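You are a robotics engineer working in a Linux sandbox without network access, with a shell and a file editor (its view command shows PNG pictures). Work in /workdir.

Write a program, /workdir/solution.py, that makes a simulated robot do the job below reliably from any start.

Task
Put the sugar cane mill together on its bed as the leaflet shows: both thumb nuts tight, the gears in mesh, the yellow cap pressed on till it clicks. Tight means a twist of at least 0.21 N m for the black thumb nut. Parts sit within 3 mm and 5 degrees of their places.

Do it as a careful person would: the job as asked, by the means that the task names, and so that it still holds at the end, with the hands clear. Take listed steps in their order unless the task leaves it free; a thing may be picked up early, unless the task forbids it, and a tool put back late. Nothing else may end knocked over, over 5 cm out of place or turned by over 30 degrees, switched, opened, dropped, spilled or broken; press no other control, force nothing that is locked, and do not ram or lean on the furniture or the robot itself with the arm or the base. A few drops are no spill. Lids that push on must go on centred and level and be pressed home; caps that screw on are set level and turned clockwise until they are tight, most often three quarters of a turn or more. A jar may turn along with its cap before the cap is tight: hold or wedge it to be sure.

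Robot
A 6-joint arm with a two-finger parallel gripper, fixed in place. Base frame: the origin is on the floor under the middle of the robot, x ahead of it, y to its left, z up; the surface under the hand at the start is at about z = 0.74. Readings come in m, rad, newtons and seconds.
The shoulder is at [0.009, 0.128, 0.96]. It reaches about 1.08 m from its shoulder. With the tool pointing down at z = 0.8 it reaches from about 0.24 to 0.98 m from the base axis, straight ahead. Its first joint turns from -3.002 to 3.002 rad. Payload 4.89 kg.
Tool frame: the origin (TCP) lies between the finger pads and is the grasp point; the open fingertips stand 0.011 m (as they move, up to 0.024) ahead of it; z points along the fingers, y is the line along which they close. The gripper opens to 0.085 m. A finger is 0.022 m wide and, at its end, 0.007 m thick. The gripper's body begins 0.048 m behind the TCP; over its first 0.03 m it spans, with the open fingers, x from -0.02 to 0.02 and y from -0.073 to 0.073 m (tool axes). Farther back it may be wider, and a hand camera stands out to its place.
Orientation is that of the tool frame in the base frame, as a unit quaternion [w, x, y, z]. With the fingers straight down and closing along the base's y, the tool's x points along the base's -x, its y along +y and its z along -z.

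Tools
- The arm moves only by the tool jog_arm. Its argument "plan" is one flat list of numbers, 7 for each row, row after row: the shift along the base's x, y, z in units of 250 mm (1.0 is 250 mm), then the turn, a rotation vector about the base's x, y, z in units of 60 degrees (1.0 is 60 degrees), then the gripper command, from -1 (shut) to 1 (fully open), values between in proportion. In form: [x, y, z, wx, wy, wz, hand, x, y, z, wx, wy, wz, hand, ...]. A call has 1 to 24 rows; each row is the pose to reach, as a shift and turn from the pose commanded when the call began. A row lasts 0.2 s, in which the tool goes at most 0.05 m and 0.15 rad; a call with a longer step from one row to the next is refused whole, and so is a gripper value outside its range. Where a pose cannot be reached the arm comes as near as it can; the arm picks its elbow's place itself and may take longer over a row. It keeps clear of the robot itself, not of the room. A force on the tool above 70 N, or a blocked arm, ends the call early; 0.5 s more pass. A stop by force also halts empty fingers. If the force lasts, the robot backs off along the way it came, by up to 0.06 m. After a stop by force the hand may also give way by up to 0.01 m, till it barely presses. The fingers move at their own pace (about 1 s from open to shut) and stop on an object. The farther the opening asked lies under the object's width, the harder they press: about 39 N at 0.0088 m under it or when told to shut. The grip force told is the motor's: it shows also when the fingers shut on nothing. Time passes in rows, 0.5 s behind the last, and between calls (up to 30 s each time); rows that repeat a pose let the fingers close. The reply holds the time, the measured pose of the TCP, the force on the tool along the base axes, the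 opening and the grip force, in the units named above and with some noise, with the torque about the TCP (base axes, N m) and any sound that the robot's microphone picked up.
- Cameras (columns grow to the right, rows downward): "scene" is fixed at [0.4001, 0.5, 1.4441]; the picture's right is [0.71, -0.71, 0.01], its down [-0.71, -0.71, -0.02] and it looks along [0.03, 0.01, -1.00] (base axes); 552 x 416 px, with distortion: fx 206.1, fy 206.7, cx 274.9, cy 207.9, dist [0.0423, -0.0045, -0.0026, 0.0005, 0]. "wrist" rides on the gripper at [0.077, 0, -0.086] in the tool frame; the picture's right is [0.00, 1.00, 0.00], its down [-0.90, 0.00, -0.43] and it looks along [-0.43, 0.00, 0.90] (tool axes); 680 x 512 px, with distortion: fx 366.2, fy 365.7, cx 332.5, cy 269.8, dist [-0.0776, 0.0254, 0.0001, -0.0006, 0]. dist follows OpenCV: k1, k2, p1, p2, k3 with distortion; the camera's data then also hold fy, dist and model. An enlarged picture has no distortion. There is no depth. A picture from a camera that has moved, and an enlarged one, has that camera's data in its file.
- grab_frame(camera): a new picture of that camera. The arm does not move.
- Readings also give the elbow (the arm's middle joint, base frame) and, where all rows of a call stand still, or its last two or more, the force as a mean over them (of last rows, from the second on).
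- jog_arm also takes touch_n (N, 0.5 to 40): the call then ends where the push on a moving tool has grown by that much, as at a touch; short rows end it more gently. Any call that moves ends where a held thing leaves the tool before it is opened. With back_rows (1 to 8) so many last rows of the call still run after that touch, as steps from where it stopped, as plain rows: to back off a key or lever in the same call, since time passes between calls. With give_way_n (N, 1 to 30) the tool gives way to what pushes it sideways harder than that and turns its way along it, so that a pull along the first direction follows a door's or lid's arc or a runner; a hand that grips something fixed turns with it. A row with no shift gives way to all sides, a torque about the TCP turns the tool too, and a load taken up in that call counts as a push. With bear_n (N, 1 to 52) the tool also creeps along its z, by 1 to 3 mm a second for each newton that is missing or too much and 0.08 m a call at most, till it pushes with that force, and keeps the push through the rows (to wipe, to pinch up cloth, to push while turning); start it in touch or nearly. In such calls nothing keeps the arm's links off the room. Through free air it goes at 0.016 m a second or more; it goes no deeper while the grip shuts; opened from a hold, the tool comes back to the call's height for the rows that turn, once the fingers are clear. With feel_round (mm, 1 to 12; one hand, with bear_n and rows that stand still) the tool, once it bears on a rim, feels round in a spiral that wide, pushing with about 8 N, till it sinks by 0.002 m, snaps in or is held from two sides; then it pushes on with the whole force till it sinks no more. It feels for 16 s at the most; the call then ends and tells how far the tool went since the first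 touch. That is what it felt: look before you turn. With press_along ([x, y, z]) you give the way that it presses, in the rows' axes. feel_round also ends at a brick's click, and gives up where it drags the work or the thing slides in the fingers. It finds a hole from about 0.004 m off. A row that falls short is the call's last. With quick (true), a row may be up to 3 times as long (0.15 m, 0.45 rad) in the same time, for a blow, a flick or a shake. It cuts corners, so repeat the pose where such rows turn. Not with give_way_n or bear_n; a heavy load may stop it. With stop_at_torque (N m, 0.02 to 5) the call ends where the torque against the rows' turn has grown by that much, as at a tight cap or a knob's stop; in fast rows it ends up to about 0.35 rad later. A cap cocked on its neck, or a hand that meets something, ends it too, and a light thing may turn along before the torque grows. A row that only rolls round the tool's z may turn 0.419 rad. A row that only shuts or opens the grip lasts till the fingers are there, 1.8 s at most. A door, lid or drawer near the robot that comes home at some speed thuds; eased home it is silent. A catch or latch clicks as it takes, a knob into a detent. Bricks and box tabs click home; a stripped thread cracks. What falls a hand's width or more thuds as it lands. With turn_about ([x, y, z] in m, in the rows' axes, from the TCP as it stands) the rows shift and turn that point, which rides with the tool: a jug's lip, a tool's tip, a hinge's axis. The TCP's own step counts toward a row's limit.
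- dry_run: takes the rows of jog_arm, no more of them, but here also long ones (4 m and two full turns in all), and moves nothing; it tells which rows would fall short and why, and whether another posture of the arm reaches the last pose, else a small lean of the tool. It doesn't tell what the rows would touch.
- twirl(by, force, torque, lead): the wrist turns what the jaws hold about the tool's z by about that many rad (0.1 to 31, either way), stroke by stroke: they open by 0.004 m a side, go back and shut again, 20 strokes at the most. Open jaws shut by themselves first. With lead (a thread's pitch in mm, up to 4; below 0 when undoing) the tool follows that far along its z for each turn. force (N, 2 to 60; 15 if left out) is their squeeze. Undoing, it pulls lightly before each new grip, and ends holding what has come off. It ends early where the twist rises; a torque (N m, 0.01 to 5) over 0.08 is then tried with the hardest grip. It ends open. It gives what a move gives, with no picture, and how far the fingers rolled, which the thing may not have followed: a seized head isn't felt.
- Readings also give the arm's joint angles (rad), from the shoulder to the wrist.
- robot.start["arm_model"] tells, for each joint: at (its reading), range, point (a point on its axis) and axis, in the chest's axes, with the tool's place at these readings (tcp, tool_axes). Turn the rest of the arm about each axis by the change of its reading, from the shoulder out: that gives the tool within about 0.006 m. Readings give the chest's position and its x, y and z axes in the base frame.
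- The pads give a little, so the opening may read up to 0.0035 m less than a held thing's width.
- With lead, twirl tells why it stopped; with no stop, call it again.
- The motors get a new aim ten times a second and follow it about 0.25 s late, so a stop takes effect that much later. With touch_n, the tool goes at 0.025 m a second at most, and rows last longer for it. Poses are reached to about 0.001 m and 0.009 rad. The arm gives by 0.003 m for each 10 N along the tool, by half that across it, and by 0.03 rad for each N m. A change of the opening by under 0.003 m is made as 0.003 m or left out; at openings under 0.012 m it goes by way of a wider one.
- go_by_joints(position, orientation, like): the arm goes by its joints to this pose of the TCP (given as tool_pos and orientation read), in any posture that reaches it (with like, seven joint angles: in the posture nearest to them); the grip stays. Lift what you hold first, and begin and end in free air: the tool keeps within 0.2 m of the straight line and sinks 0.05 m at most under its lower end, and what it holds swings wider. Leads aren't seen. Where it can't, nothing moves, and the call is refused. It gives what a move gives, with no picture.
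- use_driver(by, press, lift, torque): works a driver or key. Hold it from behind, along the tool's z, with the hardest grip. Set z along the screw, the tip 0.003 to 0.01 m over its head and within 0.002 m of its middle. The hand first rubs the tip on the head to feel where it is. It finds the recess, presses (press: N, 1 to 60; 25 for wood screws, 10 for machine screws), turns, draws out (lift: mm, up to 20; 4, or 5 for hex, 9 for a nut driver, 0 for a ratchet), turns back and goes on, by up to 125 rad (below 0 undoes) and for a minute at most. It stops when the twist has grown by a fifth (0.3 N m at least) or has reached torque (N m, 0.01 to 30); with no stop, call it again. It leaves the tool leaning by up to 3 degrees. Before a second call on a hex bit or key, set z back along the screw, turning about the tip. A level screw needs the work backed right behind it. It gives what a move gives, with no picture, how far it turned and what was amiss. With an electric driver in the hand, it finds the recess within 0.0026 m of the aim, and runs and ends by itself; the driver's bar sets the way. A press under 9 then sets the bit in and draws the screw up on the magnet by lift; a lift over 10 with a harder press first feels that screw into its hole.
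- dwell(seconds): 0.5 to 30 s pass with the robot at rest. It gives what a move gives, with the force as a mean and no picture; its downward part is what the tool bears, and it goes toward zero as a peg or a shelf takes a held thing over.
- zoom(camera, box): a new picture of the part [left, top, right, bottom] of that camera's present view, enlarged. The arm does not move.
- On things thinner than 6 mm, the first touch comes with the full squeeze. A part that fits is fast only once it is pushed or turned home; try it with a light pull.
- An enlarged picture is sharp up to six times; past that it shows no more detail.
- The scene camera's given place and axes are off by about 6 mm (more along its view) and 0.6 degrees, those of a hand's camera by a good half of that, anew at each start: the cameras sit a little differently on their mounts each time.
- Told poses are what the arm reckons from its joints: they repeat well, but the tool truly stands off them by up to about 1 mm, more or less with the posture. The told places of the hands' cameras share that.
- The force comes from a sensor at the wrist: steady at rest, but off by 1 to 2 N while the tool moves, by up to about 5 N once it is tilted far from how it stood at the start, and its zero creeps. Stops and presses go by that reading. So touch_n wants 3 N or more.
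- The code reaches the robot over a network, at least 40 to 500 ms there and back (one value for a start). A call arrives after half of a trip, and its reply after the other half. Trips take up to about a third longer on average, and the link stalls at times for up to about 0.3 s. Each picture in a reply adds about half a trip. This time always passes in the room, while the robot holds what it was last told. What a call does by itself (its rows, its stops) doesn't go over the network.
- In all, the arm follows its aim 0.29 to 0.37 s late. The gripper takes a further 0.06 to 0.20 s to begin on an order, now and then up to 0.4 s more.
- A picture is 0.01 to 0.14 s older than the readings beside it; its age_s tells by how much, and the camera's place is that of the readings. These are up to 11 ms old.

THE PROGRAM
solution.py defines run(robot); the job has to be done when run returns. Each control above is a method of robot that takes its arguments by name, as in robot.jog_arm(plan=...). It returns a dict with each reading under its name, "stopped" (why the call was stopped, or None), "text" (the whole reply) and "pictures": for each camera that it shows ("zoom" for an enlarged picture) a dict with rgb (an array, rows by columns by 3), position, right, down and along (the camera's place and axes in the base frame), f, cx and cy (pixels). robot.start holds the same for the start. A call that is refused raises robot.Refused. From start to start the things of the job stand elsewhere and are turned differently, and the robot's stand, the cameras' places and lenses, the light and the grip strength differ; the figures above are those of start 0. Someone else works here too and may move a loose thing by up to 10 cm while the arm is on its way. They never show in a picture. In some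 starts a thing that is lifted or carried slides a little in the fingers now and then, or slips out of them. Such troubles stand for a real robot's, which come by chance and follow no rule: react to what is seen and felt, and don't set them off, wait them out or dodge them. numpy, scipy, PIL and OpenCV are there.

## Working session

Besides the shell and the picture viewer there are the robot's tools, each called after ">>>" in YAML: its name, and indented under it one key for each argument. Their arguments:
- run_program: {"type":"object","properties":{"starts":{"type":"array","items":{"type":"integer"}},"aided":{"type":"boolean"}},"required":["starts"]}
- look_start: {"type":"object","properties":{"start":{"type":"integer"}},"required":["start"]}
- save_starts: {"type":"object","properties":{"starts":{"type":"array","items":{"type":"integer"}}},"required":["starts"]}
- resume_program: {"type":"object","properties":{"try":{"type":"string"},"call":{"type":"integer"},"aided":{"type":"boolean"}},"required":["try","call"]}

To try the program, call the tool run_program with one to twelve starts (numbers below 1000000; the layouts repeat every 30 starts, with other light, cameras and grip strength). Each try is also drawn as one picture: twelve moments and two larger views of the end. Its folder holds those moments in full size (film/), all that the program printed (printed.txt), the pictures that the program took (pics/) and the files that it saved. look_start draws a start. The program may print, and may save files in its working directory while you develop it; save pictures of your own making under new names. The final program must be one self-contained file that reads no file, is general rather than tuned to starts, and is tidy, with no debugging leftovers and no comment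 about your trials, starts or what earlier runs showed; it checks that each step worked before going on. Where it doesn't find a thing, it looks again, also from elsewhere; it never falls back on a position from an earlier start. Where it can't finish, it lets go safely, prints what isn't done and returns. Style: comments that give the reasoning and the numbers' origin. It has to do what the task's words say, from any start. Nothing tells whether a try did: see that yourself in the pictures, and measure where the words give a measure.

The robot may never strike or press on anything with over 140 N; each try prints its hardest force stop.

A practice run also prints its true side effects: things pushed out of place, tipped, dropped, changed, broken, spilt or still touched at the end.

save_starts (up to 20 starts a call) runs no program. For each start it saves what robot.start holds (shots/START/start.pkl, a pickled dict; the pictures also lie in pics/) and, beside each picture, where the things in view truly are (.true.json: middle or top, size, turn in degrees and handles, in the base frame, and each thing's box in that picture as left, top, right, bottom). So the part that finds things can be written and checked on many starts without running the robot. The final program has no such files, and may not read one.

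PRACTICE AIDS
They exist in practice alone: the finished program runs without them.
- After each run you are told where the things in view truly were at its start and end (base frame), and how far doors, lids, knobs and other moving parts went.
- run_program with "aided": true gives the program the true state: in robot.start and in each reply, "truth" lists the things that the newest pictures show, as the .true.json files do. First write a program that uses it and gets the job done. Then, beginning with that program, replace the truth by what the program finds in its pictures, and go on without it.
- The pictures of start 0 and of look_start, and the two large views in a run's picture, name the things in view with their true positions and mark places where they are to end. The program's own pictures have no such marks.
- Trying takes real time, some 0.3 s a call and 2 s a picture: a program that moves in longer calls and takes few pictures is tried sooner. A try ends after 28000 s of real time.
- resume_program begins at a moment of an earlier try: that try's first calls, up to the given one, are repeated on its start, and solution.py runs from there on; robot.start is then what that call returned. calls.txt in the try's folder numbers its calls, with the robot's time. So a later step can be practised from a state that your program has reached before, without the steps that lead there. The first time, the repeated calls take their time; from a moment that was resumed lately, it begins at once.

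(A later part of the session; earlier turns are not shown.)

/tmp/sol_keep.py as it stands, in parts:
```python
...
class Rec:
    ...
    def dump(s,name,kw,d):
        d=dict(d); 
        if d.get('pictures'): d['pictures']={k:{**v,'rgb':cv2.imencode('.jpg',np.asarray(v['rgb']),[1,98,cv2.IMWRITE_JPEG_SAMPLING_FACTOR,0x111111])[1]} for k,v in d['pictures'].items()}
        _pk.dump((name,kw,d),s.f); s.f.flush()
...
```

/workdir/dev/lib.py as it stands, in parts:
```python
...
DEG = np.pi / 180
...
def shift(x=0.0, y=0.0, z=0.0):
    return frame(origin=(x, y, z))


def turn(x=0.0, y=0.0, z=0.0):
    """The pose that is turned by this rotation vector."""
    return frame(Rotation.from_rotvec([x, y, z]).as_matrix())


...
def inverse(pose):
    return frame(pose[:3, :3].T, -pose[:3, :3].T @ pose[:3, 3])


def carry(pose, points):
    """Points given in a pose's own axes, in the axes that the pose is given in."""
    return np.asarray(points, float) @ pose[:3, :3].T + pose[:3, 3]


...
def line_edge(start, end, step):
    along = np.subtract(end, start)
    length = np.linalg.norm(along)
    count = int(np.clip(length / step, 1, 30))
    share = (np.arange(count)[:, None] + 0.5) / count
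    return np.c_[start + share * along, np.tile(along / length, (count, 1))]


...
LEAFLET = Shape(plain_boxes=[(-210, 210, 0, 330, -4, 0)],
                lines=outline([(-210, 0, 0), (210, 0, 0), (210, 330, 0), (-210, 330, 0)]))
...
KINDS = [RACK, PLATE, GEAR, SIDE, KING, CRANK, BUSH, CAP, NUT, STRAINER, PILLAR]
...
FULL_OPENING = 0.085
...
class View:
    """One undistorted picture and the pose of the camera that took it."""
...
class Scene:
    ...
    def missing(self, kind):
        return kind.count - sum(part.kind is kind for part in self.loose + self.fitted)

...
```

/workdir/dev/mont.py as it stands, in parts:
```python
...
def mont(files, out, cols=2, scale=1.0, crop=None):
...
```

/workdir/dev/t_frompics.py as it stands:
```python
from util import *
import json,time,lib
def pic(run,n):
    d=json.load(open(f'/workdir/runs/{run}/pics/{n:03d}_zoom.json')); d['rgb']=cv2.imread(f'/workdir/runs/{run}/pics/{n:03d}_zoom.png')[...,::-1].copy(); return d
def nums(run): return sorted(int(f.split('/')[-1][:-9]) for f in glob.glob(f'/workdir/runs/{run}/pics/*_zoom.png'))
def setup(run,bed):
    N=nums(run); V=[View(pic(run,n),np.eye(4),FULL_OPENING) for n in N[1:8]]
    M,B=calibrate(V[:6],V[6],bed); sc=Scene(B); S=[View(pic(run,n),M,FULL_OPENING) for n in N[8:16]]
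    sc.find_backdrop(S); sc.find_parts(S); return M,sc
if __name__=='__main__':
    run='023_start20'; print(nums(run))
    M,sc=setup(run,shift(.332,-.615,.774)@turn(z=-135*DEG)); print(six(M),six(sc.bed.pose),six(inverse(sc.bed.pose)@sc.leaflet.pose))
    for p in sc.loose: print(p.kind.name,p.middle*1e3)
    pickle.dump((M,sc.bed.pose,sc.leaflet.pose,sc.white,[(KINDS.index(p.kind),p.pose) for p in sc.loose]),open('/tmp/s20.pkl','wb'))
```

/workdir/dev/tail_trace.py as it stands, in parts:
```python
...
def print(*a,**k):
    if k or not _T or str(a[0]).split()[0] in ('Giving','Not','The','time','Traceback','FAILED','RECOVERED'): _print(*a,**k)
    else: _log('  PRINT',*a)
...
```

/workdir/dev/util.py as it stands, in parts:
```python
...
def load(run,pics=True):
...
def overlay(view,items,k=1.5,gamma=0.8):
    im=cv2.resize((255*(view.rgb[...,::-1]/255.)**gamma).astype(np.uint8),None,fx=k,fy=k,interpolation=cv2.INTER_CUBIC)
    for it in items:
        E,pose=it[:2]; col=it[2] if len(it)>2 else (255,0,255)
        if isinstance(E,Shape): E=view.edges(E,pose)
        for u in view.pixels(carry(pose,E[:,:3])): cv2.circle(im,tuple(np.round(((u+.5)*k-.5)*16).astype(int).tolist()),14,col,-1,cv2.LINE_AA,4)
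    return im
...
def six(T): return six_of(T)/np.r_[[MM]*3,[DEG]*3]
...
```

View /tmp/a.png

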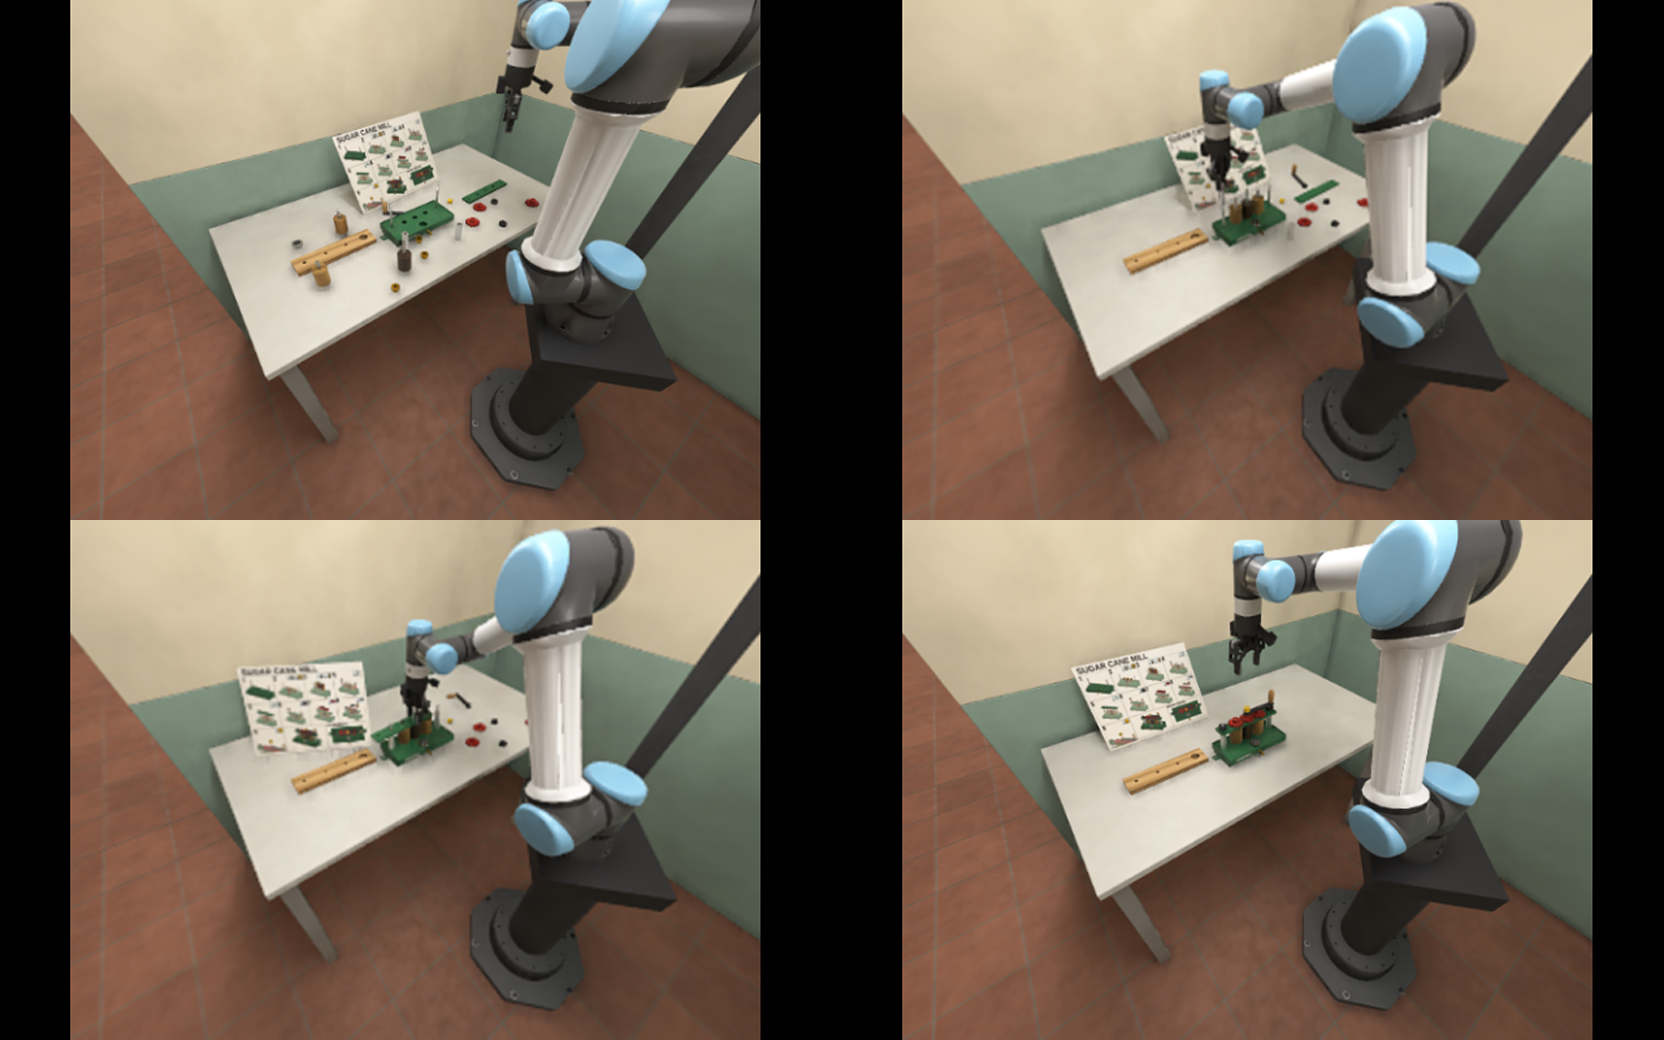

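```bash
cd /workdir/dev && awk '$2>690 && $2<1000' ../runs/029_start28/calls.txt | tr '\n' ';' | cut -c1-2500; python - <<'E'
from t_frompics import *
run='029_start28'; N=nums(run); print(N)
Z=[l.split() for l in open(f'/workdir/runs/{run}/calls.txt') if 'zoom' in l]; print(len(Z),len(N))
M,sc=setup(run,shift(.545,-.403,.774)@turn(z=-135*DEG)); B=sc.bed.pose; print(six(M),six(B),sc.leaflet and six(inverse(B)@sc.leaflet.pose),[k.name for k in KINDS if sc.missing(k)])
pickle.dump((M,sc.bed.pose,sc.leaflet and sc.leaflet.pose,sc.white,[(KINDS.index(p.kind),p.pose) for p in sc.loose]),open('/tmp/s28.pkl','wb'))
for p in sc.loose: print(p.kind.name,carry(inverse(B),p.middle)*1e3)
for z,n in zip(Z,N):
    if 690<float(z[1])<1000:
        v=View(pic(run,n),M,FULL_OPENING); print(z[:2],n,carry(inverse(B),v.tool[:3,3])*1e3,(B[:3,:3].T@v.tool[:3,2]),round(v.focal))
E
```

```text
264 692.0 s jog_arm;265 693.9 s jog_arm;266 697.5 s jog_arm;267 697.9 s zoom;268 700.2 s jog_arm;269 701.6 s jog_arm;270 707.4 s jog_arm;271 713.1 s jog_arm;272 718.7 s jog_arm;273 720.4 s jog_arm;274 722.8 s jog_arm;275 725.0 s jog_arm;276 725.3 s zoom;277 729.3 s jog_arm;278 729.7 s zoom;279 730.3 s zoom;280 732.9 s jog_arm;281 735.1 s jog_arm;282 735.5 s zoom;283 737.1 s jog_arm;284 739.9 s jog_arm;285 741.7 s jog_arm;286 745.8 s jog_arm;287 746.1 s zoom;288 748.5 s jog_arm;289 749.8 s jog_arm;290 755.6 s jog_arm;291 761.3 s jog_arm;292 767.0 s jog_arm;293 768.7 s jog_arm;294 771.1 s jog_arm;295 773.5 s jog_arm;296 773.8 s zoom;297 777.6 s jog_arm;298 778.0 s zoom;299 778.6 s zoom;300 780.7 s jog_arm;301 784.7 s jog_arm;302 785.0 s zoom;303 787.7 s jog_arm;304 789.8 s jog_arm;305 790.2 s zoom;306 790.8 s zoom;307 793.0 s jog_arm;308 795.5 s jog_arm;309 795.8 s zoom;310 797.4 s jog_arm;311 799.8 s jog_arm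;312 801.5 s jog_arm;313 809.0 s jog_arm;314 814.5 s jog_arm;315 814.9 s zoom;316 816.9 s jog_arm;317 818.2 s jog_arm;318 823.6 s jog_arm;319 825.3 s jog_arm;320 831.0 s jog_arm;321 832.5 s jog_arm;322 837.1 s jog_arm;323 839.1 s jog_arm;324 840.7 s jog_arm;325 846.5 s jog_arm;326 848.0 s jog_arm;327 853.3 s jog_arm;328 854.8 s jog_arm;329 856.5 s jog_arm;330 862.2 s jog_arm;331 863.7 s jog_arm;332 881.3 s jog_arm;333 882.5 s jog_arm;334 884.2 s jog_arm;335 886.3 s jog_arm;336 886.6 s zoom;337 888.7 s jog_arm;338 890.0 s jog_arm;339 895.0 s jog_arm;340 896.8 s jog_arm;341 902.6 s jog_arm;342 904.1 s jog_arm;343 908.9 s jog_arm;344 910.4 s jog_arm;345 914.1 s jog_arm;346 919.8 s jog_arm;347 921.3 s jog_arm;348 938.9 s jog_arm;349 940.4 s jog_arm;350 942.0 s jog_arm;351 947.7 s jog_arm;352 949.3 s jog_arm;353 966.9 s jog_arm;354 968.4 s jog_arm;355 970.1 s jog_arm;356 972.1 s jog_arm;357 979.9 s jog_arm;358 983.5 s jog_arm;359 983.8 s zoom;360 986.0 s jog_arm;361 987.3 s jog_arm;362 989.4 s jog_arm;363 991.1 s jog_arm;364 992.9 s jog_arm;365 997.7 s jog_arm;366 999.5 s jog_arm;367 999.9 s zoom;
[3, 6, 9, 11, 17, 20, 23, 24, 27, 29, 32, 34, 37, 39, 42, 44, 47, 48, 52, 60, 71, 72, 76, 84, 92, 95, 96, 99, 105, 113, 116, 117, 120, 127, 135, 138, 139, 143, 151, 160, 161, 164, 170, 177, 180, 181, 182, 185, 191, 198, 200, 201, 203, 206, 213, 220, 222, 223, 225, 228, 239, 241, 243, 247, 249, 251, 254, 256, 258, 260, 264, 270, 279, 280, 281, 284, 290, 298, 300, 301, 304, 309, 319, 321, 322, 325, 331, 340, 343, 344, 347, 350, 351, 354, 360, 383, 407, 416, 417, 420, 430, 433, 436, 439, 441, 444, 447, 450, 451, 455, 461, 470, 472, 473, 476, 483, 495, 497, 498, 501, 507, 519, 521, 522, 523, 526, 532, 540, 542, 543, 544, 547, 553, 561, 563, 564, 565, 568, 574, 584, 586, 587, 589, 591, 593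, 595, 599, 601, 603, 605, 607, 609, 611, 616, 623, 632, 634, 636, 638, 642, 648, 656, 657, 660, 666, 674, 677, 678, 681, 687, 696]
171 171
[ 0.58  2.27 -7.24  0.1   0.21  0.31] [ 543.88 -402.4   774.19   -0.     -0.   -134.95] [ 74.06 186.82 -34.01  61.98   1.74   2.9 ] []
rack [-319.71   29.97  -23.78]
top plate [385.64   1.89 -28.99]
gear [ 474.24 -179.84  -23.  ]
gear [ 184.9  -127.56  -22.87]
gear [277.33 -72.76 -22.99]
side roller [-253.95  111.29   18.4 ]
side roller [-413.05  -81.31   18.23]
king roller [-172.97 -178.08   32.  ]
crank [-16.5   89.54  -5.18]
bush [-244.89 -232.28  -23.89]
bush [ -84.33 -169.78  -23.93]
bush [-50.64 -93.62 -23.92]
cap [207.32  32.81 -25.98]
thumb nut [ 267.46 -206.39  -26.36]
thumb nut [352.3  -82.51 -26.42]
strainer [-414.38  138.3   -23.28]
pillar [-110.24  -92.88    1.16]
pillar [  75.13 -163.58    1.06]
['267', '697.9'] 309 [-105.92    0.49  191.37] [ 0. -0. -1.] 739
['276', '725.3'] 319 [-103.75    0.65  140.23] [-0.   -0.01 -1.  ] 1035
['278', '729.7'] 321 [  76.82 -207.17  167.39] [ 0.01 -0.   -1.  ] 519
['279', '730.3'] 322 [  76.89 -207.09  167.3 ] [ 0.01 -0.   -1.  ] 1222
['282', '735.5'] 325 [  74.99 -163.83   74.95] [-0.01  0.   -1.  ] 894
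['287', '746.1'] 331 [105.6    0.5  191.96] [ 0.  0. -1.] 739
['296', '773.8'] 340 [105.66   0.57 139.76] [ 0.  0. -1.] 1030
['298', '778.0'] 343 [368.84 -37.81 137.33] [-0. -0. -1.] 520
['299', '778.6'] 344 [368.76 -37.87 137.44] [-0. -0. -1.] 509
['302', '785.0'] 347 [385.53   1.03  13.12] [ 0.01  0.   -1.  ] 344
['305', '790.2'] 350 [346.08 -14.34 136.93] [-0.  0. -1.] 519
['306', '790.8'] 351 [346.15 -14.27 136.93] [-0.  0. -1.] 506
['309', '795.8'] 354 [395.51  -7.    13.04] [-0. -0. -1.] 344
['315', '814.9'] 360 [ -0.07  -0.83 163.59] [-0.  0. -1.] 344
['336', '886.6'] 383 [  0.18  -0.02 163.36] [-0. -0. -1.] 344
['359', '983.8'] 407 [-334.36 -182.31    5.33] [-0.07  0.06 -1.  ] 344
['367', '999.9'] 416 [-304.62 -148.71  138.55] [ 0.  0. -1.] 520
```

```bash
cd /workdir/dev && python - <<'E'
from t_frompics import *
run='029_start28'; M,B,L,white,parts=pickle.load(open('/tmp/s28.pkl','rb'))
ims=[]
for n in (309,319,331,340,343,347,350,354,360,383,407,416):
    v=View(pic(run,n),M,FULL_OPENING); im=overlay(v,[(np.vstack([line_edge(*l,.005) for l in LEAFLET.lines]),L)],1,1); cv2.putText(im,str(n),(5,30),0,1,(255,0,0),2); ims.append(im)
mont(ims,'/tmp/a.png',4,.65)
E
```

```text
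(no output)
```

View /tmp/a.png

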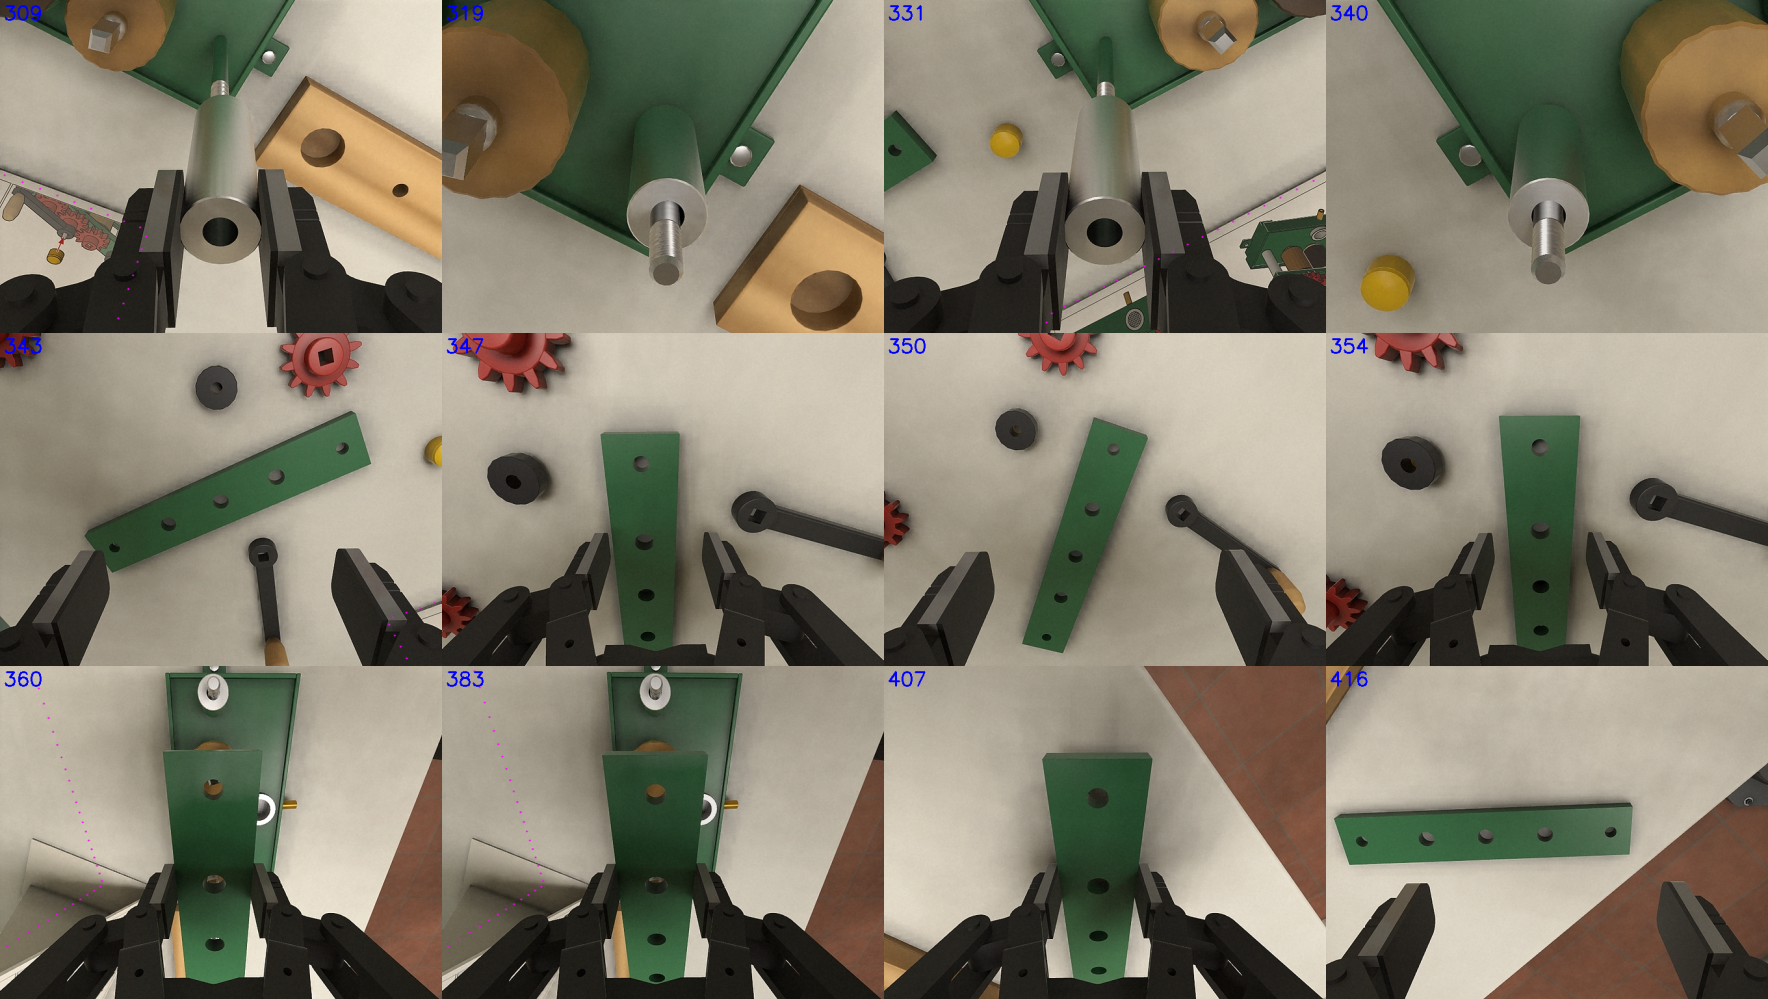

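```bash
cd /workdir; ls; ls -d */ | head -50; ls tries 2>/dev/null | tail -20
```

```text
__pycache__
dev
pics
runs
shots
solution.py
src
start0
__pycache__/
dev/
pics/
runs/
shots/
src/
start0/
```

```bash
cd /workdir; cat src/70_plan.py
```

```text
# ---------------------------------------------------------------------------- room to move

TIGHT = 1.5 * MM      # the least room that the pictures and the arm are good for
SCANT = 0.2 * MM      # room to make do with as a last resort: the hand feels its way in, so a miss does no harm
ROOMY = 6 * MM        # more room than this earns a grasp no further credit
STEEPEST = 66 * DEG   # a flatter hand would bring the wrist down to the table
NO_ROOM = -1.0
CELL = 0.01           # of the chart on which ways are sought
DEPTHS = (16, 12, 9, 7, 5, 3, 1, -1, -3, -9)      # mm that the fingertips may reach past the point that they pinch


class Room:
    """Measures how near the hand, or what it holds, comes to the table and the things on it."""

    def __init__(self, arm, things, level, slack=0.0):
        self.arm, self.things, self.level, self.slack = arm, things, level, slack
        self.points = np.vstack([thing.skin for thing in things])

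    def gap(self, shape, pose, most=ROOMY):
        """The distance from a shape to the nearest thing, or `most` if that is less."""
        corners = carry(pose, shape.corners)
        near = self.points[((self.points > corners.min(0) - most) & (self.points < corners.max(0) + most)).all(1)]
        near = carry(inverse(pose), near)
        near = near[((near > shape.corners.min(0) - most) & (near < shape.corners.max(0) + most)).all(1)]
        return min(most, shape.distance(near).min()) if len(near) else most

    def along(self, shape, poses):
        """The least gap over some poses; the search ends at the first that overlaps."""
        least = ROOMY
        for pose in poses:
            least = min(least, self.gap(shape, pose))
            if least < 0:
                break
        return least

    def overhead(self, shape, pose):
        """The least gap as a shape rises straight up from a pose."""
        return self.along(shape, (raised(pose, z * MM) for z in (4, 9, 16, 25, 37, 52, 70, 92, 120)))

    def above_table(self, shape, pose):
        return carry(pose, shape.corners)[:, 2].min() - self.level

    def reaches(self, pose):
        """Whether the arm can take this pose with its wrist housings (6 cm in radius) clear."""
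        joints = self.arm.solve(pose, self.slack)
        if joints is None:
            return False
        housings = self.arm.forward(joints)[2][3:5]
        return housings[:, 2].min() > self.level + 0.08 and all(
            thing.distance(housings).min() > 0.075 for thing in self.things)

    def for_hand(self, tool, opening, back, enters=True, rises=True):
        """The least gap at a pose, as the hand comes in along its fingers from `back` away, and as it rises."""
        hand, hover = hand_shape(round(opening, 4)), tool @ shift(z=-back)
        heights = carry(tool, hand.corners)[:, 2] - self.level
        # Only the fingers' ends may come near the table.
        if heights.min() < 1 * MM or heights[hand.corners[:, 2] < -0.025].min() < 8 * MM:
            return NO_ROOM
        gap, leans = self.gap(hand, tool), lean(tool[:3, 2]) > 3 * DEG
        if gap < 0 or not (self.reaches(tool) and self.reaches(raised(hover, 0.03))):
            return NO_ROOM
        if rises or not leans:
            gap = min(gap, self.overhead(hand, tool))
        if enters and leans and gap > 0:
            way_in = (tool @ shift(z=-depth) for depth in spaced(0, back, 0.015)[1:])
            gap = min(gap, self.along(hand, way_in), self.overhead(hand, hover))
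        return gap

    def higher(self, pose):
        """A pose 12 mm up, and drawn in or out if the arm would not reach it otherwise; or None."""
        inwards = -self.arm.outwards(pose) / np.linalg.norm(self.arm.outwards(pose))
        poses = (shift(*inwards * length * MM) @ raised(pose, 12 * MM) for length in (0, 3, 6, 9, -4, -8))
        return next((pose for pose in poses if self.arm.solve(pose, self.slack) is not None), None)

    def route(self, stops, load, margin):
        """The poses of a way from where the tool is, over some stops to the last of them; or None.

        A load is a list of shapes and their poses in the tool's axes.
        """
        poses = [self.arm.pose]
        for stop in stops:
            leg = self.leg(poses[-1], stop, load, margin)
            if leg is None:
                return None
            up, down = leg
            poses += up + (down if stop is stops[-1] else down[:1])
        return poses

    def leg(self, start, end, load, margin):
        """The poses up and the poses down of a way to `end`, no higher than `load` needs; or None."""
        def crowded(pose, margin):
            return any(min(self.gap(shape, pose @ held, margin), self.above_table(shape, pose @ held)) < margin
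                       for shape, held in load)

        climbs = [[start], [end]]
        while max(map(len, climbs)) < 32:
            way = self.arm.way_to(climbs[0][-1], climbs[1][-1], 0.1)
            blocked = next((k for k, pose in enumerate(way) if crowded(pose, margin)), None)
            if blocked is None:
                blocked = next((k for k in range(1, len(way) - 1, 3) if not self.reaches(way[k])), None)
            if blocked is None:
                # Of a climb's plumb stretch only the ends matter.
                up, down = ([pose for k, pose in enumerate(climb)
                             if k in (0, len(climb) - 1) or (climb[k + 1] - pose)[:2, 3].any()] for climb in climbs)
                return up[1:], down[::-1]
            # Raise the end that is nearer to the obstacle, or the lower one if it is midway.
            share = blocked / (len(way) - 1)
            for k in sorted((0, 1), key=lambda k: abs(k - share) + 5 * climbs[k][-1][2, 3] * (0.15 < share < 0.85)):
                pose = self.higher(climbs[k][-1])
                if pose is not None and not ((pose - climbs[k][0])[:2, 3].any() and crowded(pose, TIGHT)):
                    climbs[k].append(pose)
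                    break
            else:
                break
        return None


def relief(points, sizes, floor):
    """The greatest height of the points in each cell of a grid that begins at the origin."""
    heights, cells = np.full(sizes, floor), np.round(points[:, :2] / CELL).astype(int)
    within = ((cells >= 0) & (cells < sizes)).all(1)
    np.maximum.at(heights, tuple(cells[within].T), points[within, 2])
    return heights


def bends(path):
    """The points between a path's ends that straight lines need in order to keep within 15 mm of it."""
    line = path[-1] - path[0]
    off = np.linalg.norm(np.cross(path - path[0], line), axis=1)
    k = off.argmax()
    return [] if off[k] <= 0.015 * np.linalg.norm(line) else [*bends(path[:k + 1]), path[k], *bends(path[k:])]


class Chart:
    """The table in cells, for carrying a part as one does a slippery thing: low, and away from the edges."""

    def __init__(self, scene, room):
        self.room, self.axes = room, scene.table.pose @ shift(TABLE_XS[0], TABLE_YS[0])
        sizes = np.round(np.ptp([TABLE_XS, TABLE_YS], axis=1) / CELL).astype(int) + 1
        cells = np.indices(sizes).reshape(2, -1).T
        self.places, self.tree = cells * CELL, cKDTree(cells * CELL)
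        self.reach = np.linalg.norm(self.places - carry(inverse(self.axes), room.arm.foot)[:2], axis=1)
        pairs = self.tree.query_pairs(2.3 * CELL, output_type="ndarray")
        self.links = a, b = tuple(np.r_[pairs, pairs[:, ::-1]].T)
        tops = relief(carry(inverse(self.axes), room.points), sizes, 0.0)
        self.tops = grey_dilation(tops, 5)      # each thing with a margin of two cells
        # How far a part must roll to be off the table or out of reach; what it has to climb counts threefold.
        lost = ((cells == 0) | (cells == sizes - 1)).any(1) | (self.reach > 1.1)
        rolls = np.linalg.norm(self.places[a] - self.places[b], axis=1) + 3 * np.maximum(tops.flat[a] - tops.flat[b], 0)
        self.inland = dijkstra(csr_matrix((rolls, self.links)), indices=np.flatnonzero(lost), min_only=True)

    def risks(self, points):
        """How bad a slip would be with a part's middle at these points, given in the chart's axes.

        Any slip is a nuisance, and more so over tall things that the part may lodge in. Far worse, it may bounce
        and roll about as far as it fell, and a third of all directions lead to the nearest edge.
        """
        cell, fall = self.tree.query(points[:, :2])[1], points[:, 2]
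        return 1 + 30 * self.tops.flat[cell] + 33 * fall ** 2 / (fall ** 2 + self.inland[cell] ** 2)

    def harm(self, corners):
        """The risks summed along straight lines through some points."""
        corners = carry(inverse(self.axes), corners)
        points = np.vstack([np.linspace(a, b, 20) for a, b in zip(corners, corners[1:])])
        return self.risks(points[1:]) @ np.linalg.norm(np.diff(points, axis=0), axis=1)

    def way(self, start, end, load):
        """The bends of the least harmful way for a part's middle; `load` are the points that go with it, from there."""
        # The height that the load needs over each cell, with 14 mm to spare; it spans 14 cells each way at most.
        underside = relief((14 * CELL, 14 * CELL, 0) - load @ self.axes[:3, :3], (29, 29), -1.0)
        points = np.c_[self.places, grey_dilation(self.tops, structure=underside).ravel() + 0.014]
        # An upright hand reaches out 0.9 m.
        risks = self.risks(points) + 20 * ((self.reach < NEAREST) | (self.reach > 0.89))
        a, b = self.links
        costs = (risks[a] + risks[b]) * np.linalg.norm(points[a] - points[b], axis=1)
        *path, goal = self.tree.query(carry(inverse(self.axes), [start, end])[:, :2])[1]
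        onwards = dijkstra(csr_matrix((costs, self.links)), indices=goal, return_predecessors=True)[1]
        while path[-1] != goal:
            path.append(onwards[path[-1]])
        return [carry(self.axes, point) for point in bends(points[path])]

    def route(self, end, load, margin):
        """The least harmful clear route for a load whose last item is the part, or None."""
        room, (part, held) = self.room, load[-1]
        middle = carry(held, part.middle)
        goal = carry(end, middle)
        points = np.vstack([carry(end @ pose, shape.skin) for shape, pose in load]) - goal
        stops = [shift(*bend - goal) @ end for bend in self.way(carry(room.arm.pose, middle), goal, points)]
        stops = list(filter(room.reaches, stops))
        # The hand turns on the first leg, which the chart knows nothing of, so leaving out stops may be better.
        routes = [room.route([*stops[k:], end], load, margin) for k in range(len(stops) + 1) if not 2 < k < len(stops)]
        return min(filter(None, routes), default=None,
                   key=lambda route: self.harm([carry(pose, middle) for pose in route]))


class Grasp:
    """A pinch whose fingertips reach `depth` past a point of the part, and `aside` of it (millimetres)."""

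    def __init__(self, kind, point, width, axes, depth=0, aside=0, cost=0.0, lifts=True):
        self.kind, self.width, self.cost, self.lifts = kind, width * MM, cost, lifts
        self.tip = fingertip(self.width)
        self.rest = np.eye(4)       # how the part is to be put down
        self.tool = shift(*np.multiply(point, MM)) @ axes @ shift(aside * MM, 0, depth * MM - self.tip)

    @cached_property
    def skin(self):
        """The part's skin in the tool's axes."""
        return carry(inverse(self.tool), self.kind.shape.skin)

    @cached_property
    def back(self):
        """How far the hand has to draw back for its tips to be 15 mm clear of the part."""
        x, y, z = self.skin.T
        return self.tip - z[(np.abs(x) < 0.015) & (np.abs(y) < self.width / 2 + 0.015)].min(initial=self.tip) + 0.015

    def fouls(self):
        """Whether the opened hand would meet the part itself."""
        hand = hand_shape(round(self.width + 7 * MM, 4))
        return any(hand.distance(self.skin + (0, 0, z)).min() < 2 * MM for z in (0, 0.01, 0.025))


def fitting_grasps(kind):
    """Grasps from straight above, with the fingertips just clear of what the part is fitted on."""
    if kind is PLATE:
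        return [Grasp(kind, (x, 0, 1.8), 44, hand_down(yaw), cost=abs(x) / 6)
                for x in (0, -12, 12) for yaw in (0, np.pi)]
    if kind is CRANK:
        return [Grasp(kind, (x, 0, 3), 16, hand_down(yaw), cost=(x - 27) / 6) for x in (27, 38) for yaw in (0, np.pi)]
    if kind in (KING, SIDE):
        return [Grasp(kind, (0, 0, 89), 8.4, hand_down(k * np.pi / 2)) for k in range(4)]
    # A pillar is held high, so that its stud stays below the knuckles.
    low = {STRAINER: 13.5, BUSH: 13.5, PILLAR: 53, NUT: 3, GEAR: 12, CAP: 2}[kind]
    return [Grasp(kind, (0, 0, low), kind.holds[0][3], hand_down(k * 15 * DEG)) for k in range(24)]


def pinches(kind):
    """Every pinch of a part: its point, its width, the hand's axes and a line, in millimetre steps, along its faces."""
    yaws = np.arange(24) * 15 * DEG
    for x, low, high, width in kind.holds:
        line = np.array([(x, 0, z) for z in range(low, high + 1)])
        heights = {high, *np.clip(kind.shape.middle[2] / MM + np.array([0, -18, 18]) * (high - low > 40), low, high)}
        for z, yaw, pitch in itertools.product(heights, (0, np.pi) if kind is PLATE or width == 16 else yaws,
                                               np.arange(-180, 180, 10) * DEG):
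            yield np.array([x, 0, z]), width, hand_down(yaw, pitch), line
    # A round part on its side can also be taken by its two ends.
    _, low, high, width = kind.holds[0]
    if kind not in (KING, SIDE):
        low, high = 0, kind.shape.corners[:, 2].max() / MM
    for yaw in yaws if kind not in (PLATE, CRANK) else ():
        point, axes = np.array([0, 0, (low + high) / 2]), hand_down(yaw, np.pi / 2) @ turn(z=np.pi / 2)
        yield point, high - low, axes, point + np.arange(-width / 2, width / 2)[:, None] * axes[:3, 2]


def handling_grasps(part, rest, depths, edgewise=False):
    """All grasps, the cheapest first, that can take a part as it lies and put it down in the pose `rest`.

    Turning a part over takes a hand that leans one way to pick it up and the other way to put it down.
    Edgewise grasps have the part's middle only 3 mm in from the pads' edge, and so fit into a corner.
    """
    kind, options = part.kind, []
    for point, width, axes, line in pinches(kind):
        closing = part.pose[:3, :3] @ axes[:3, 1]
        if part.pose[2, :3] @ axes[:3, 2] > -np.cos(STEEPEST) or abs(closing[2]) > np.sin(32 * DEG):
            continue
        # A part that is laid down is rolled about its axis so that the hand comes from above.
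        poses = [part.pose, rest if upright(rest) else rest @ turn(z=-heading(axes[:3, 2] + 1e-6 * axes[:3, 0]))]
        leans = np.arccos(np.clip([-pose[2, :3] @ axes[:3, 2] for pose in poses], -1, 1))
        if leans.max() < STEEPEST:
            # Weight that hangs beside the line between the pads twists the part round in them.
            lever = (part.middle - carry(part.pose, point * MM)) * (1, 1, 0) / MM
            beside = np.linalg.norm(np.cross(lever, closing))
            cost = ((leans / (35 * DEG)) ** 2).sum() + 6 * abs(closing[2]) + beside / 10 + abs(lever @ closing) / 20
            options.append((cost + 2 * abs(axes[2, 1]), point, width, axes, line, poses, beside < 26))
    for (cost, point, width, axes, line, poses, lifts), edge in itertools.product(
            sorted(options, key=first), (8, -8) if edgewise else (0,)):
        # A leaning finger gets a low part only with its lower corner, so that corner may be put nearer the middle.
        upwards = np.sign(np.round(part.pose[2, :3] @ axes[:3, 0], 1))
        asides = [edge] if edgewise else sorted({0, 6 * upwards, 9 * upwards}, key=abs)
        for depth, aside in itertools.product(depths, asides):
            grasp = Grasp(kind, point, width, axes, depth, aside, cost, lifts)
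            tips = carry(grasp.tool, [(a, b, grasp.tip) for a in (-0.011, 0.011)
                                      for b in (-grasp.width / 2 - 0.013, grasp.width / 2 + 0.013)])
            across, _, ahead = carry(inverse(grasp.tool), line * MM).T
            on_pad = ((np.abs(across) < 0.01) & (ahead < grasp.tip - 1 * MM) & (ahead > grasp.tip - 0.035)).sum()
            if on_pad >= min(0.4 * len(line), 10) and all(
                    carry(pose, tips)[:, 2].min() > carry(pose, kind.shape.corners)[:, 2].min() + 2 * MM
                    for pose in poses) and not grasp.fouls():
                grasp.rest = poses[1]
                yield grasp
                break


def hooks():
    """Ways to set the shut fingers' lower corner behind the plate, to draw it in when it lies too far off to pinch."""
    for pitch, side in itertools.product(np.array([10, 20, 30, 40]) * DEG, (1, -1)):
        point = (0, side * (26 + 8 * np.tan(pitch)), 2.5)
        axes = hand_down(side * np.pi / 2, -pitch)
        yield Grasp(PLATE, point, 0, axes, aside=-11, cost=pitch / (10 * DEG), lifts=False)


class Plan:
    """How to take a part: the grasp, the opening for it, a slide that frees the part, and where it goes.

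    Its worth is the room that it leaves in millimetres, less the costs of an awkward grasp and a long slide.
    """

    def __init__(self, part, grasp, opening=None, slide=np.zeros(3), worth=0.0):
        self.part, self.grasp, self.slide, self.worth = part, grasp, slide, worth
        self.opening, self.goal = opening or grasp.width + 7 * MM, None


class Planner:
    """Finds ways to take one loose part and to put it somewhere."""

    def __init__(self, arm, scene, part, least=TIGHT):
        self.arm, self.scene, self.part, self.least = arm, scene, part, least
        self.room = Room(arm, scene.things(part), scene.level)

    @cached_property
    def slides(self):
        """Level shifts, the best first, after which the part can rise: it may lie partly under the bed."""
        shape, pose = self.part.shape, self.part.pose
        if self.room.overhead(shape, pose) > 1 * MM:
            return [np.zeros(3)]
        least, found = min(self.room.gap(shape, pose), 1 * MM) - 0.6 * MM, []
        for angle in np.arange(24) * 15 * DEG:
            way, clear = np.array([np.cos(angle), np.sin(angle), 0]), []
            for length in np.arange(1, 36) * 5 * MM:
                moved = shift(*way * length) @ pose
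                if len(clear) == 5 or self.room.gap(shape, moved) < least:
                    break
                if self.room.overhead(shape, moved) > 2 * MM:
                    clear.append(length)
            if clear:
                found.append((clear[0] - 0.02 * len(clear), way * clear[-1]))
        return [slide for _, slide in sorted(found, key=first)]

    def clear_ways(self, angle, gap):
        """The level shifts, by centimetres up to 16, that take the part along `angle` with this gap all round."""
        ways = spaced(0.01, 0.16, 0.01)[:, None] * (np.cos(angle), np.sin(angle), 0)
        return list(itertools.takewhile(
            lambda way: self.room.gap(self.part.shape, shift(*way) @ self.part.pose) >= gap, ways))

    @cached_property
    def drags(self):
        """Level shifts, the best first, that bring a part in from beyond the reach of an upright hand."""
        out, found = self.arm.outwards(shift(*self.part.middle)), []
        for angle in heading(-out) + np.arange(-5, 6) * 12 * DEG if np.linalg.norm(out) > 0.85 else ():
            clear = self.clear_ways(angle, ROOMY)
            if len(clear) > 3:
                found.append((np.linalg.norm(out + clear[-2]), clear[-2]))
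        return [drag for _, drag in sorted(found, key=first)]

    def pick(self, grasp):
        """The plan to take the part with this grasp, or None."""
        tool = self.part.pose @ grasp.tool
        opening = grasp.width + 7 * MM
        slides = self.slides if grasp.lifts else [slide for slide in self.slides if slide.any()] or self.drags
        gap = self.room.for_hand(tool, opening, grasp.back, rises=not slides[0].any()) if slides else NO_ROOM
        if gap < self.least:
            return None
        if gap == ROOMY and self.room.for_hand(tool, opening + 5 * MM, grasp.back) == ROOMY:
            opening += 5 * MM
        for slide in slides:
            length = np.linalg.norm(slide)
            # A hook can only pull straight back.
            if grasp.width == 0 and np.cos(heading(slide) - heading(tool[:3, 0])) < np.cos(15 * DEG):
                continue
            way = [shift(*slide * share) @ tool for share in spaced(0, 1, 0.008 / max(length, 1e-9))[1:]]
            if length == 0 or min(self.room.along(hand_shape(round(opening, 4)), way),
                                  self.room.for_hand(way[-1], opening, grasp.back, not grasp.lifts)) >= self.least:
                failures = sum(apart(tool, other) < 8 * MM and np.linalg.norm(turn_between(tool, other)) < 25 * DEG
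                               for other in self.scene.failed)
                return Plan(self.part, grasp, opening, slide, gap / MM - grasp.cost - length / 0.1 - 3 * failures)
        return None

    def best(self, grasps, goal_for):
        """The best plan among grasps, given cheapest first, for which `goal_for` finds a pose to go to."""
        best = None
        for grasp in grasps if self.slides else ():
            if best and best.worth > ROOMY / MM - grasp.cost - 0.2 - np.linalg.norm(best.slide) / 0.1:
                break
            plan = self.pick(grasp)
            if plan and (best is None or plan.worth > best.worth):
                plan.goal = goal_for(plan)
                best = best if plan.goal is None else plan
        return best

    def fitting(self, place):
        """The plan to carry the part straight to its place, or None."""
        if not upright(self.part.pose):
            return None
        grasps = fitting_grasps(self.part.kind)
        for grasp in grasps:
            grasp.cost += 0.3 * askew(self.part.pose @ grasp.tool)
        return self.best(sorted(grasps, key=lambda grasp: grasp.cost),
                         lambda plan: place.turned_for(self.room, plan.grasp))

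    def handiness(self, places):
        """How good places are for the part to lie at: roomy, far from the table's edges and near to where it is."""
        # The taller a thing is, the more room a leaning hand needs beside it. The mill counts as fully built.
        mill = carry(self.scene.bed.pose, [(x * MM, 0, 0.16) for x in ROLLER_XS + STUD_XS])
        points = np.vstack([self.room.points[::7], mill])
        free = (cdist(places[:, :2], points[:, :2]) - 0.6 * (points[:, 2] - self.scene.level)).min(1)
        x, y, _ = carry(inverse(self.scene.bed.pose), places).T
        inland = np.minimum(TABLE_XS[1] - np.abs(x), y - TABLE_YS[0])
        away = np.linalg.norm(places[:, :2] - self.part.middle[:2], axis=1)
        return np.minimum(free - self.part.shape.size, 0.045) + 0.2 * np.minimum(inland, 0.25) - 0.06 * away

    @cached_property
    def spots(self):
        """Bare places on the table within easy reach, the handiest first."""
        places = self.scene.grid(0.025, inset=0.09)
        reach = np.linalg.norm(places[:, :2] - self.arm.foot[:2], axis=1)
        places = places[(reach > 0.5) & (reach < 0.82)]
        # Where the part lies now, it could not be taken as was wanted.
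        worth = self.handiness(places) - 0.03 * (np.linalg.norm((places - self.part.middle)[:, :2], axis=1) < 0.05)
        spots = []
        for place in places[np.argsort(-worth)]:
            # An upright hand must get there, and its joints should keep 0.1 rad from their limits.
            if len(spots) < 15 and all(np.linalg.norm(place - spot) > 0.07 for spot in spots) and self.arm.solve(
                    shift(*place[:2], self.scene.level + 0.05) @ hand_down(heading(place)), -0.1) is not None:
                spots.append(place)
        return spots

    def parking(self, grasp, tool):
        """A pose at a bare spot for the part, with the tool at `tool` in its axes; a lying one points at the robot."""
        shape = self.part.shape
        rest = shift(*-carry(grasp.rest, shape.middle) * (1, 1, 0)) @ grasp.rest
        rest = raised(rest, self.scene.level - carry(rest, shape.corners)[:, 2].min())
        lying = -0.5 < rest[2, 2] < 0.1
        for spot in self.spots:
            yaws = heading(-spot) + np.array([0, 0.4, -0.4]) if lying else np.arange(12) * 30 * DEG
            poses = [shift(*spot) @ turn(z=yaw) @ rest for yaw in yaws]
            for pose in sorted(poses, key=lambda pose: askew(pose @ tool)):
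                # What is laid down is next taken by a hand that leans over its upper end.
                again = shift(*spot[:2], self.scene.level + 0.035) @ hand_down(heading(-pose[:3, 2]), -45 * DEG)
                hands = [pose @ tool, again] if lying else [pose @ tool]
                if self.room.gap(shape, pose, 0.022) == 0.022 and all(
                        self.room.for_hand(hand, grasp.width + 0.012, grasp.back) == ROOMY for hand in hands):
                    return pose
        return None

    def staging(self):
        """The plan to stand the part up at a bare spot; failing that, to make that possible."""
        def goal_for(plan):
            return self.parking(plan.grasp, plan.grasp.tool) if plan.grasp.lifts else shift(*plan.slide) @ part.pose

        part = self.part
        # A squat part need only be tipped past its balance: it rocks onto its base, or at worst onto its side.
        # Where there is no room even for that, it is brought out as it lies.
        tilts = ((0,) if upright(part.pose) or part.kind is PLATE else
                 (0, 90) if part.kind in (KING, SIDE, PILLAR, CRANK) else (0, 20, 40, 60, 70, 90, 110, 140, 180))
        # A deep grasp is the safest; a shallow one needs less room.
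        choices = [handling_grasps(part, part.kind.resting((0, tilt * DEG, 0), self.scene.level), depths, edgewise)
                   for edgewise in (False, True) for depths in (DEPTHS, DEPTHS[::-1]) for tilt in tilts]
        if part.kind is PLATE:
            choices.append(hooks())
        return next(filter(None, (self.best(grasps, goal_for) for grasps in choices)), None)

    def drawing_out(self):
        """For a small part: a pose of the shut hand on its top and a shift from there to a handier place, or None."""
        part, skin, room = self.part, self.part.skin, self.room
        angles = heading(self.scene.bed.pose[:3, 0]) + np.arange(8) * np.pi / 4
        least = min(room.gap(part.shape, part.pose), 1 * MM) - 0.6 * MM
        # Shifts of 2, 4 and 6 cm: the shortest leaves room for a finger behind the part.
        slides = [way for angle in angles for way in self.clear_ways(angle, least)[1:6:2]]
        if part.shape.size > 0.035 or not slides:
            return None
        slides = [slides[k] for k in np.argsort(-self.handiness(part.middle + slides))]
        top = skin[skin[:, 2] > skin[:, 2].max() - 1 * MM].mean(0)
        for tilt, towards, yaw in itertools.product((0, 20 * DEG, 40 * DEG), angles, angles):
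            # The lowest face, edge or corner of the fingers goes 4 mm beside the middle of the top.
            axes = turn(z=towards) @ turn(y=tilt) @ hand_down(yaw - towards)
            corners = carry(axes, hand_shape(0).corners)
            lowest = corners[corners[:, 2] < corners[:, 2].min() + 0.1 * MM].mean(0)
            tool = shift(*top - lowest + carry(turn(z=towards), (4 * MM, 0, 0))) @ axes
            for slide in slides if room.for_hand(tool, 0, 0) >= self.least else ():
                if all(room.for_hand(shift(*slide * k / 6) @ tool, 0, 0) >= self.least for k in range(6, 0, -1)):
                    return tool, slide
        return None


def askew(tool):
    """How far a tool is turned from the arm's easiest posture, with the camera looking outwards."""
    return abs(wrap(heading(tool[:3, 1]) - np.pi / 2 - heading(tool[:3, 3])))


class Place:
    """Where one part belongs, and how far its step has come."""

    def __init__(self, bed, kind, seat, yaw, mouth):
        self.kind, self.mouth = kind, mouth * MM
        self.pose = bed @ shift(*np.multiply(seat, MM)) @ turn(z=yaw * DEG)
        self.tried = self.done = False
        self.fastened = kind not in (NUT, CAP)

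    def room_at(self, room, tool, grasp):
        """The gap that the hand has here. Its tips are meant to end just above the seat, so that is not counted."""
        return room.for_hand(raised(tool, 4.5 * MM), grasp.width + 6 * MM, self.mouth + 0.015)

    def turned_for(self, room, grasp):
        """Of the part's equal poses here, the one that leaves the hand most room, or None."""
        poses = [self.pose @ turn(z=yaw) for yaw in np.arange(0, 6.28, self.kind.period or 15 * DEG)]
        best, worth = None, TIGHT / MM - 1
        for cost, pose in sorted(((0.3 * askew(pose @ grasp.tool), pose) for pose in poses), key=first):
            if worth > ROOMY / MM - cost - 0.5:
                break
            gap = self.room_at(room, pose @ grasp.tool, grasp)
            if gap > TIGHT and gap / MM - cost > worth:
                best, worth = pose, gap / MM - cost
        return best
```

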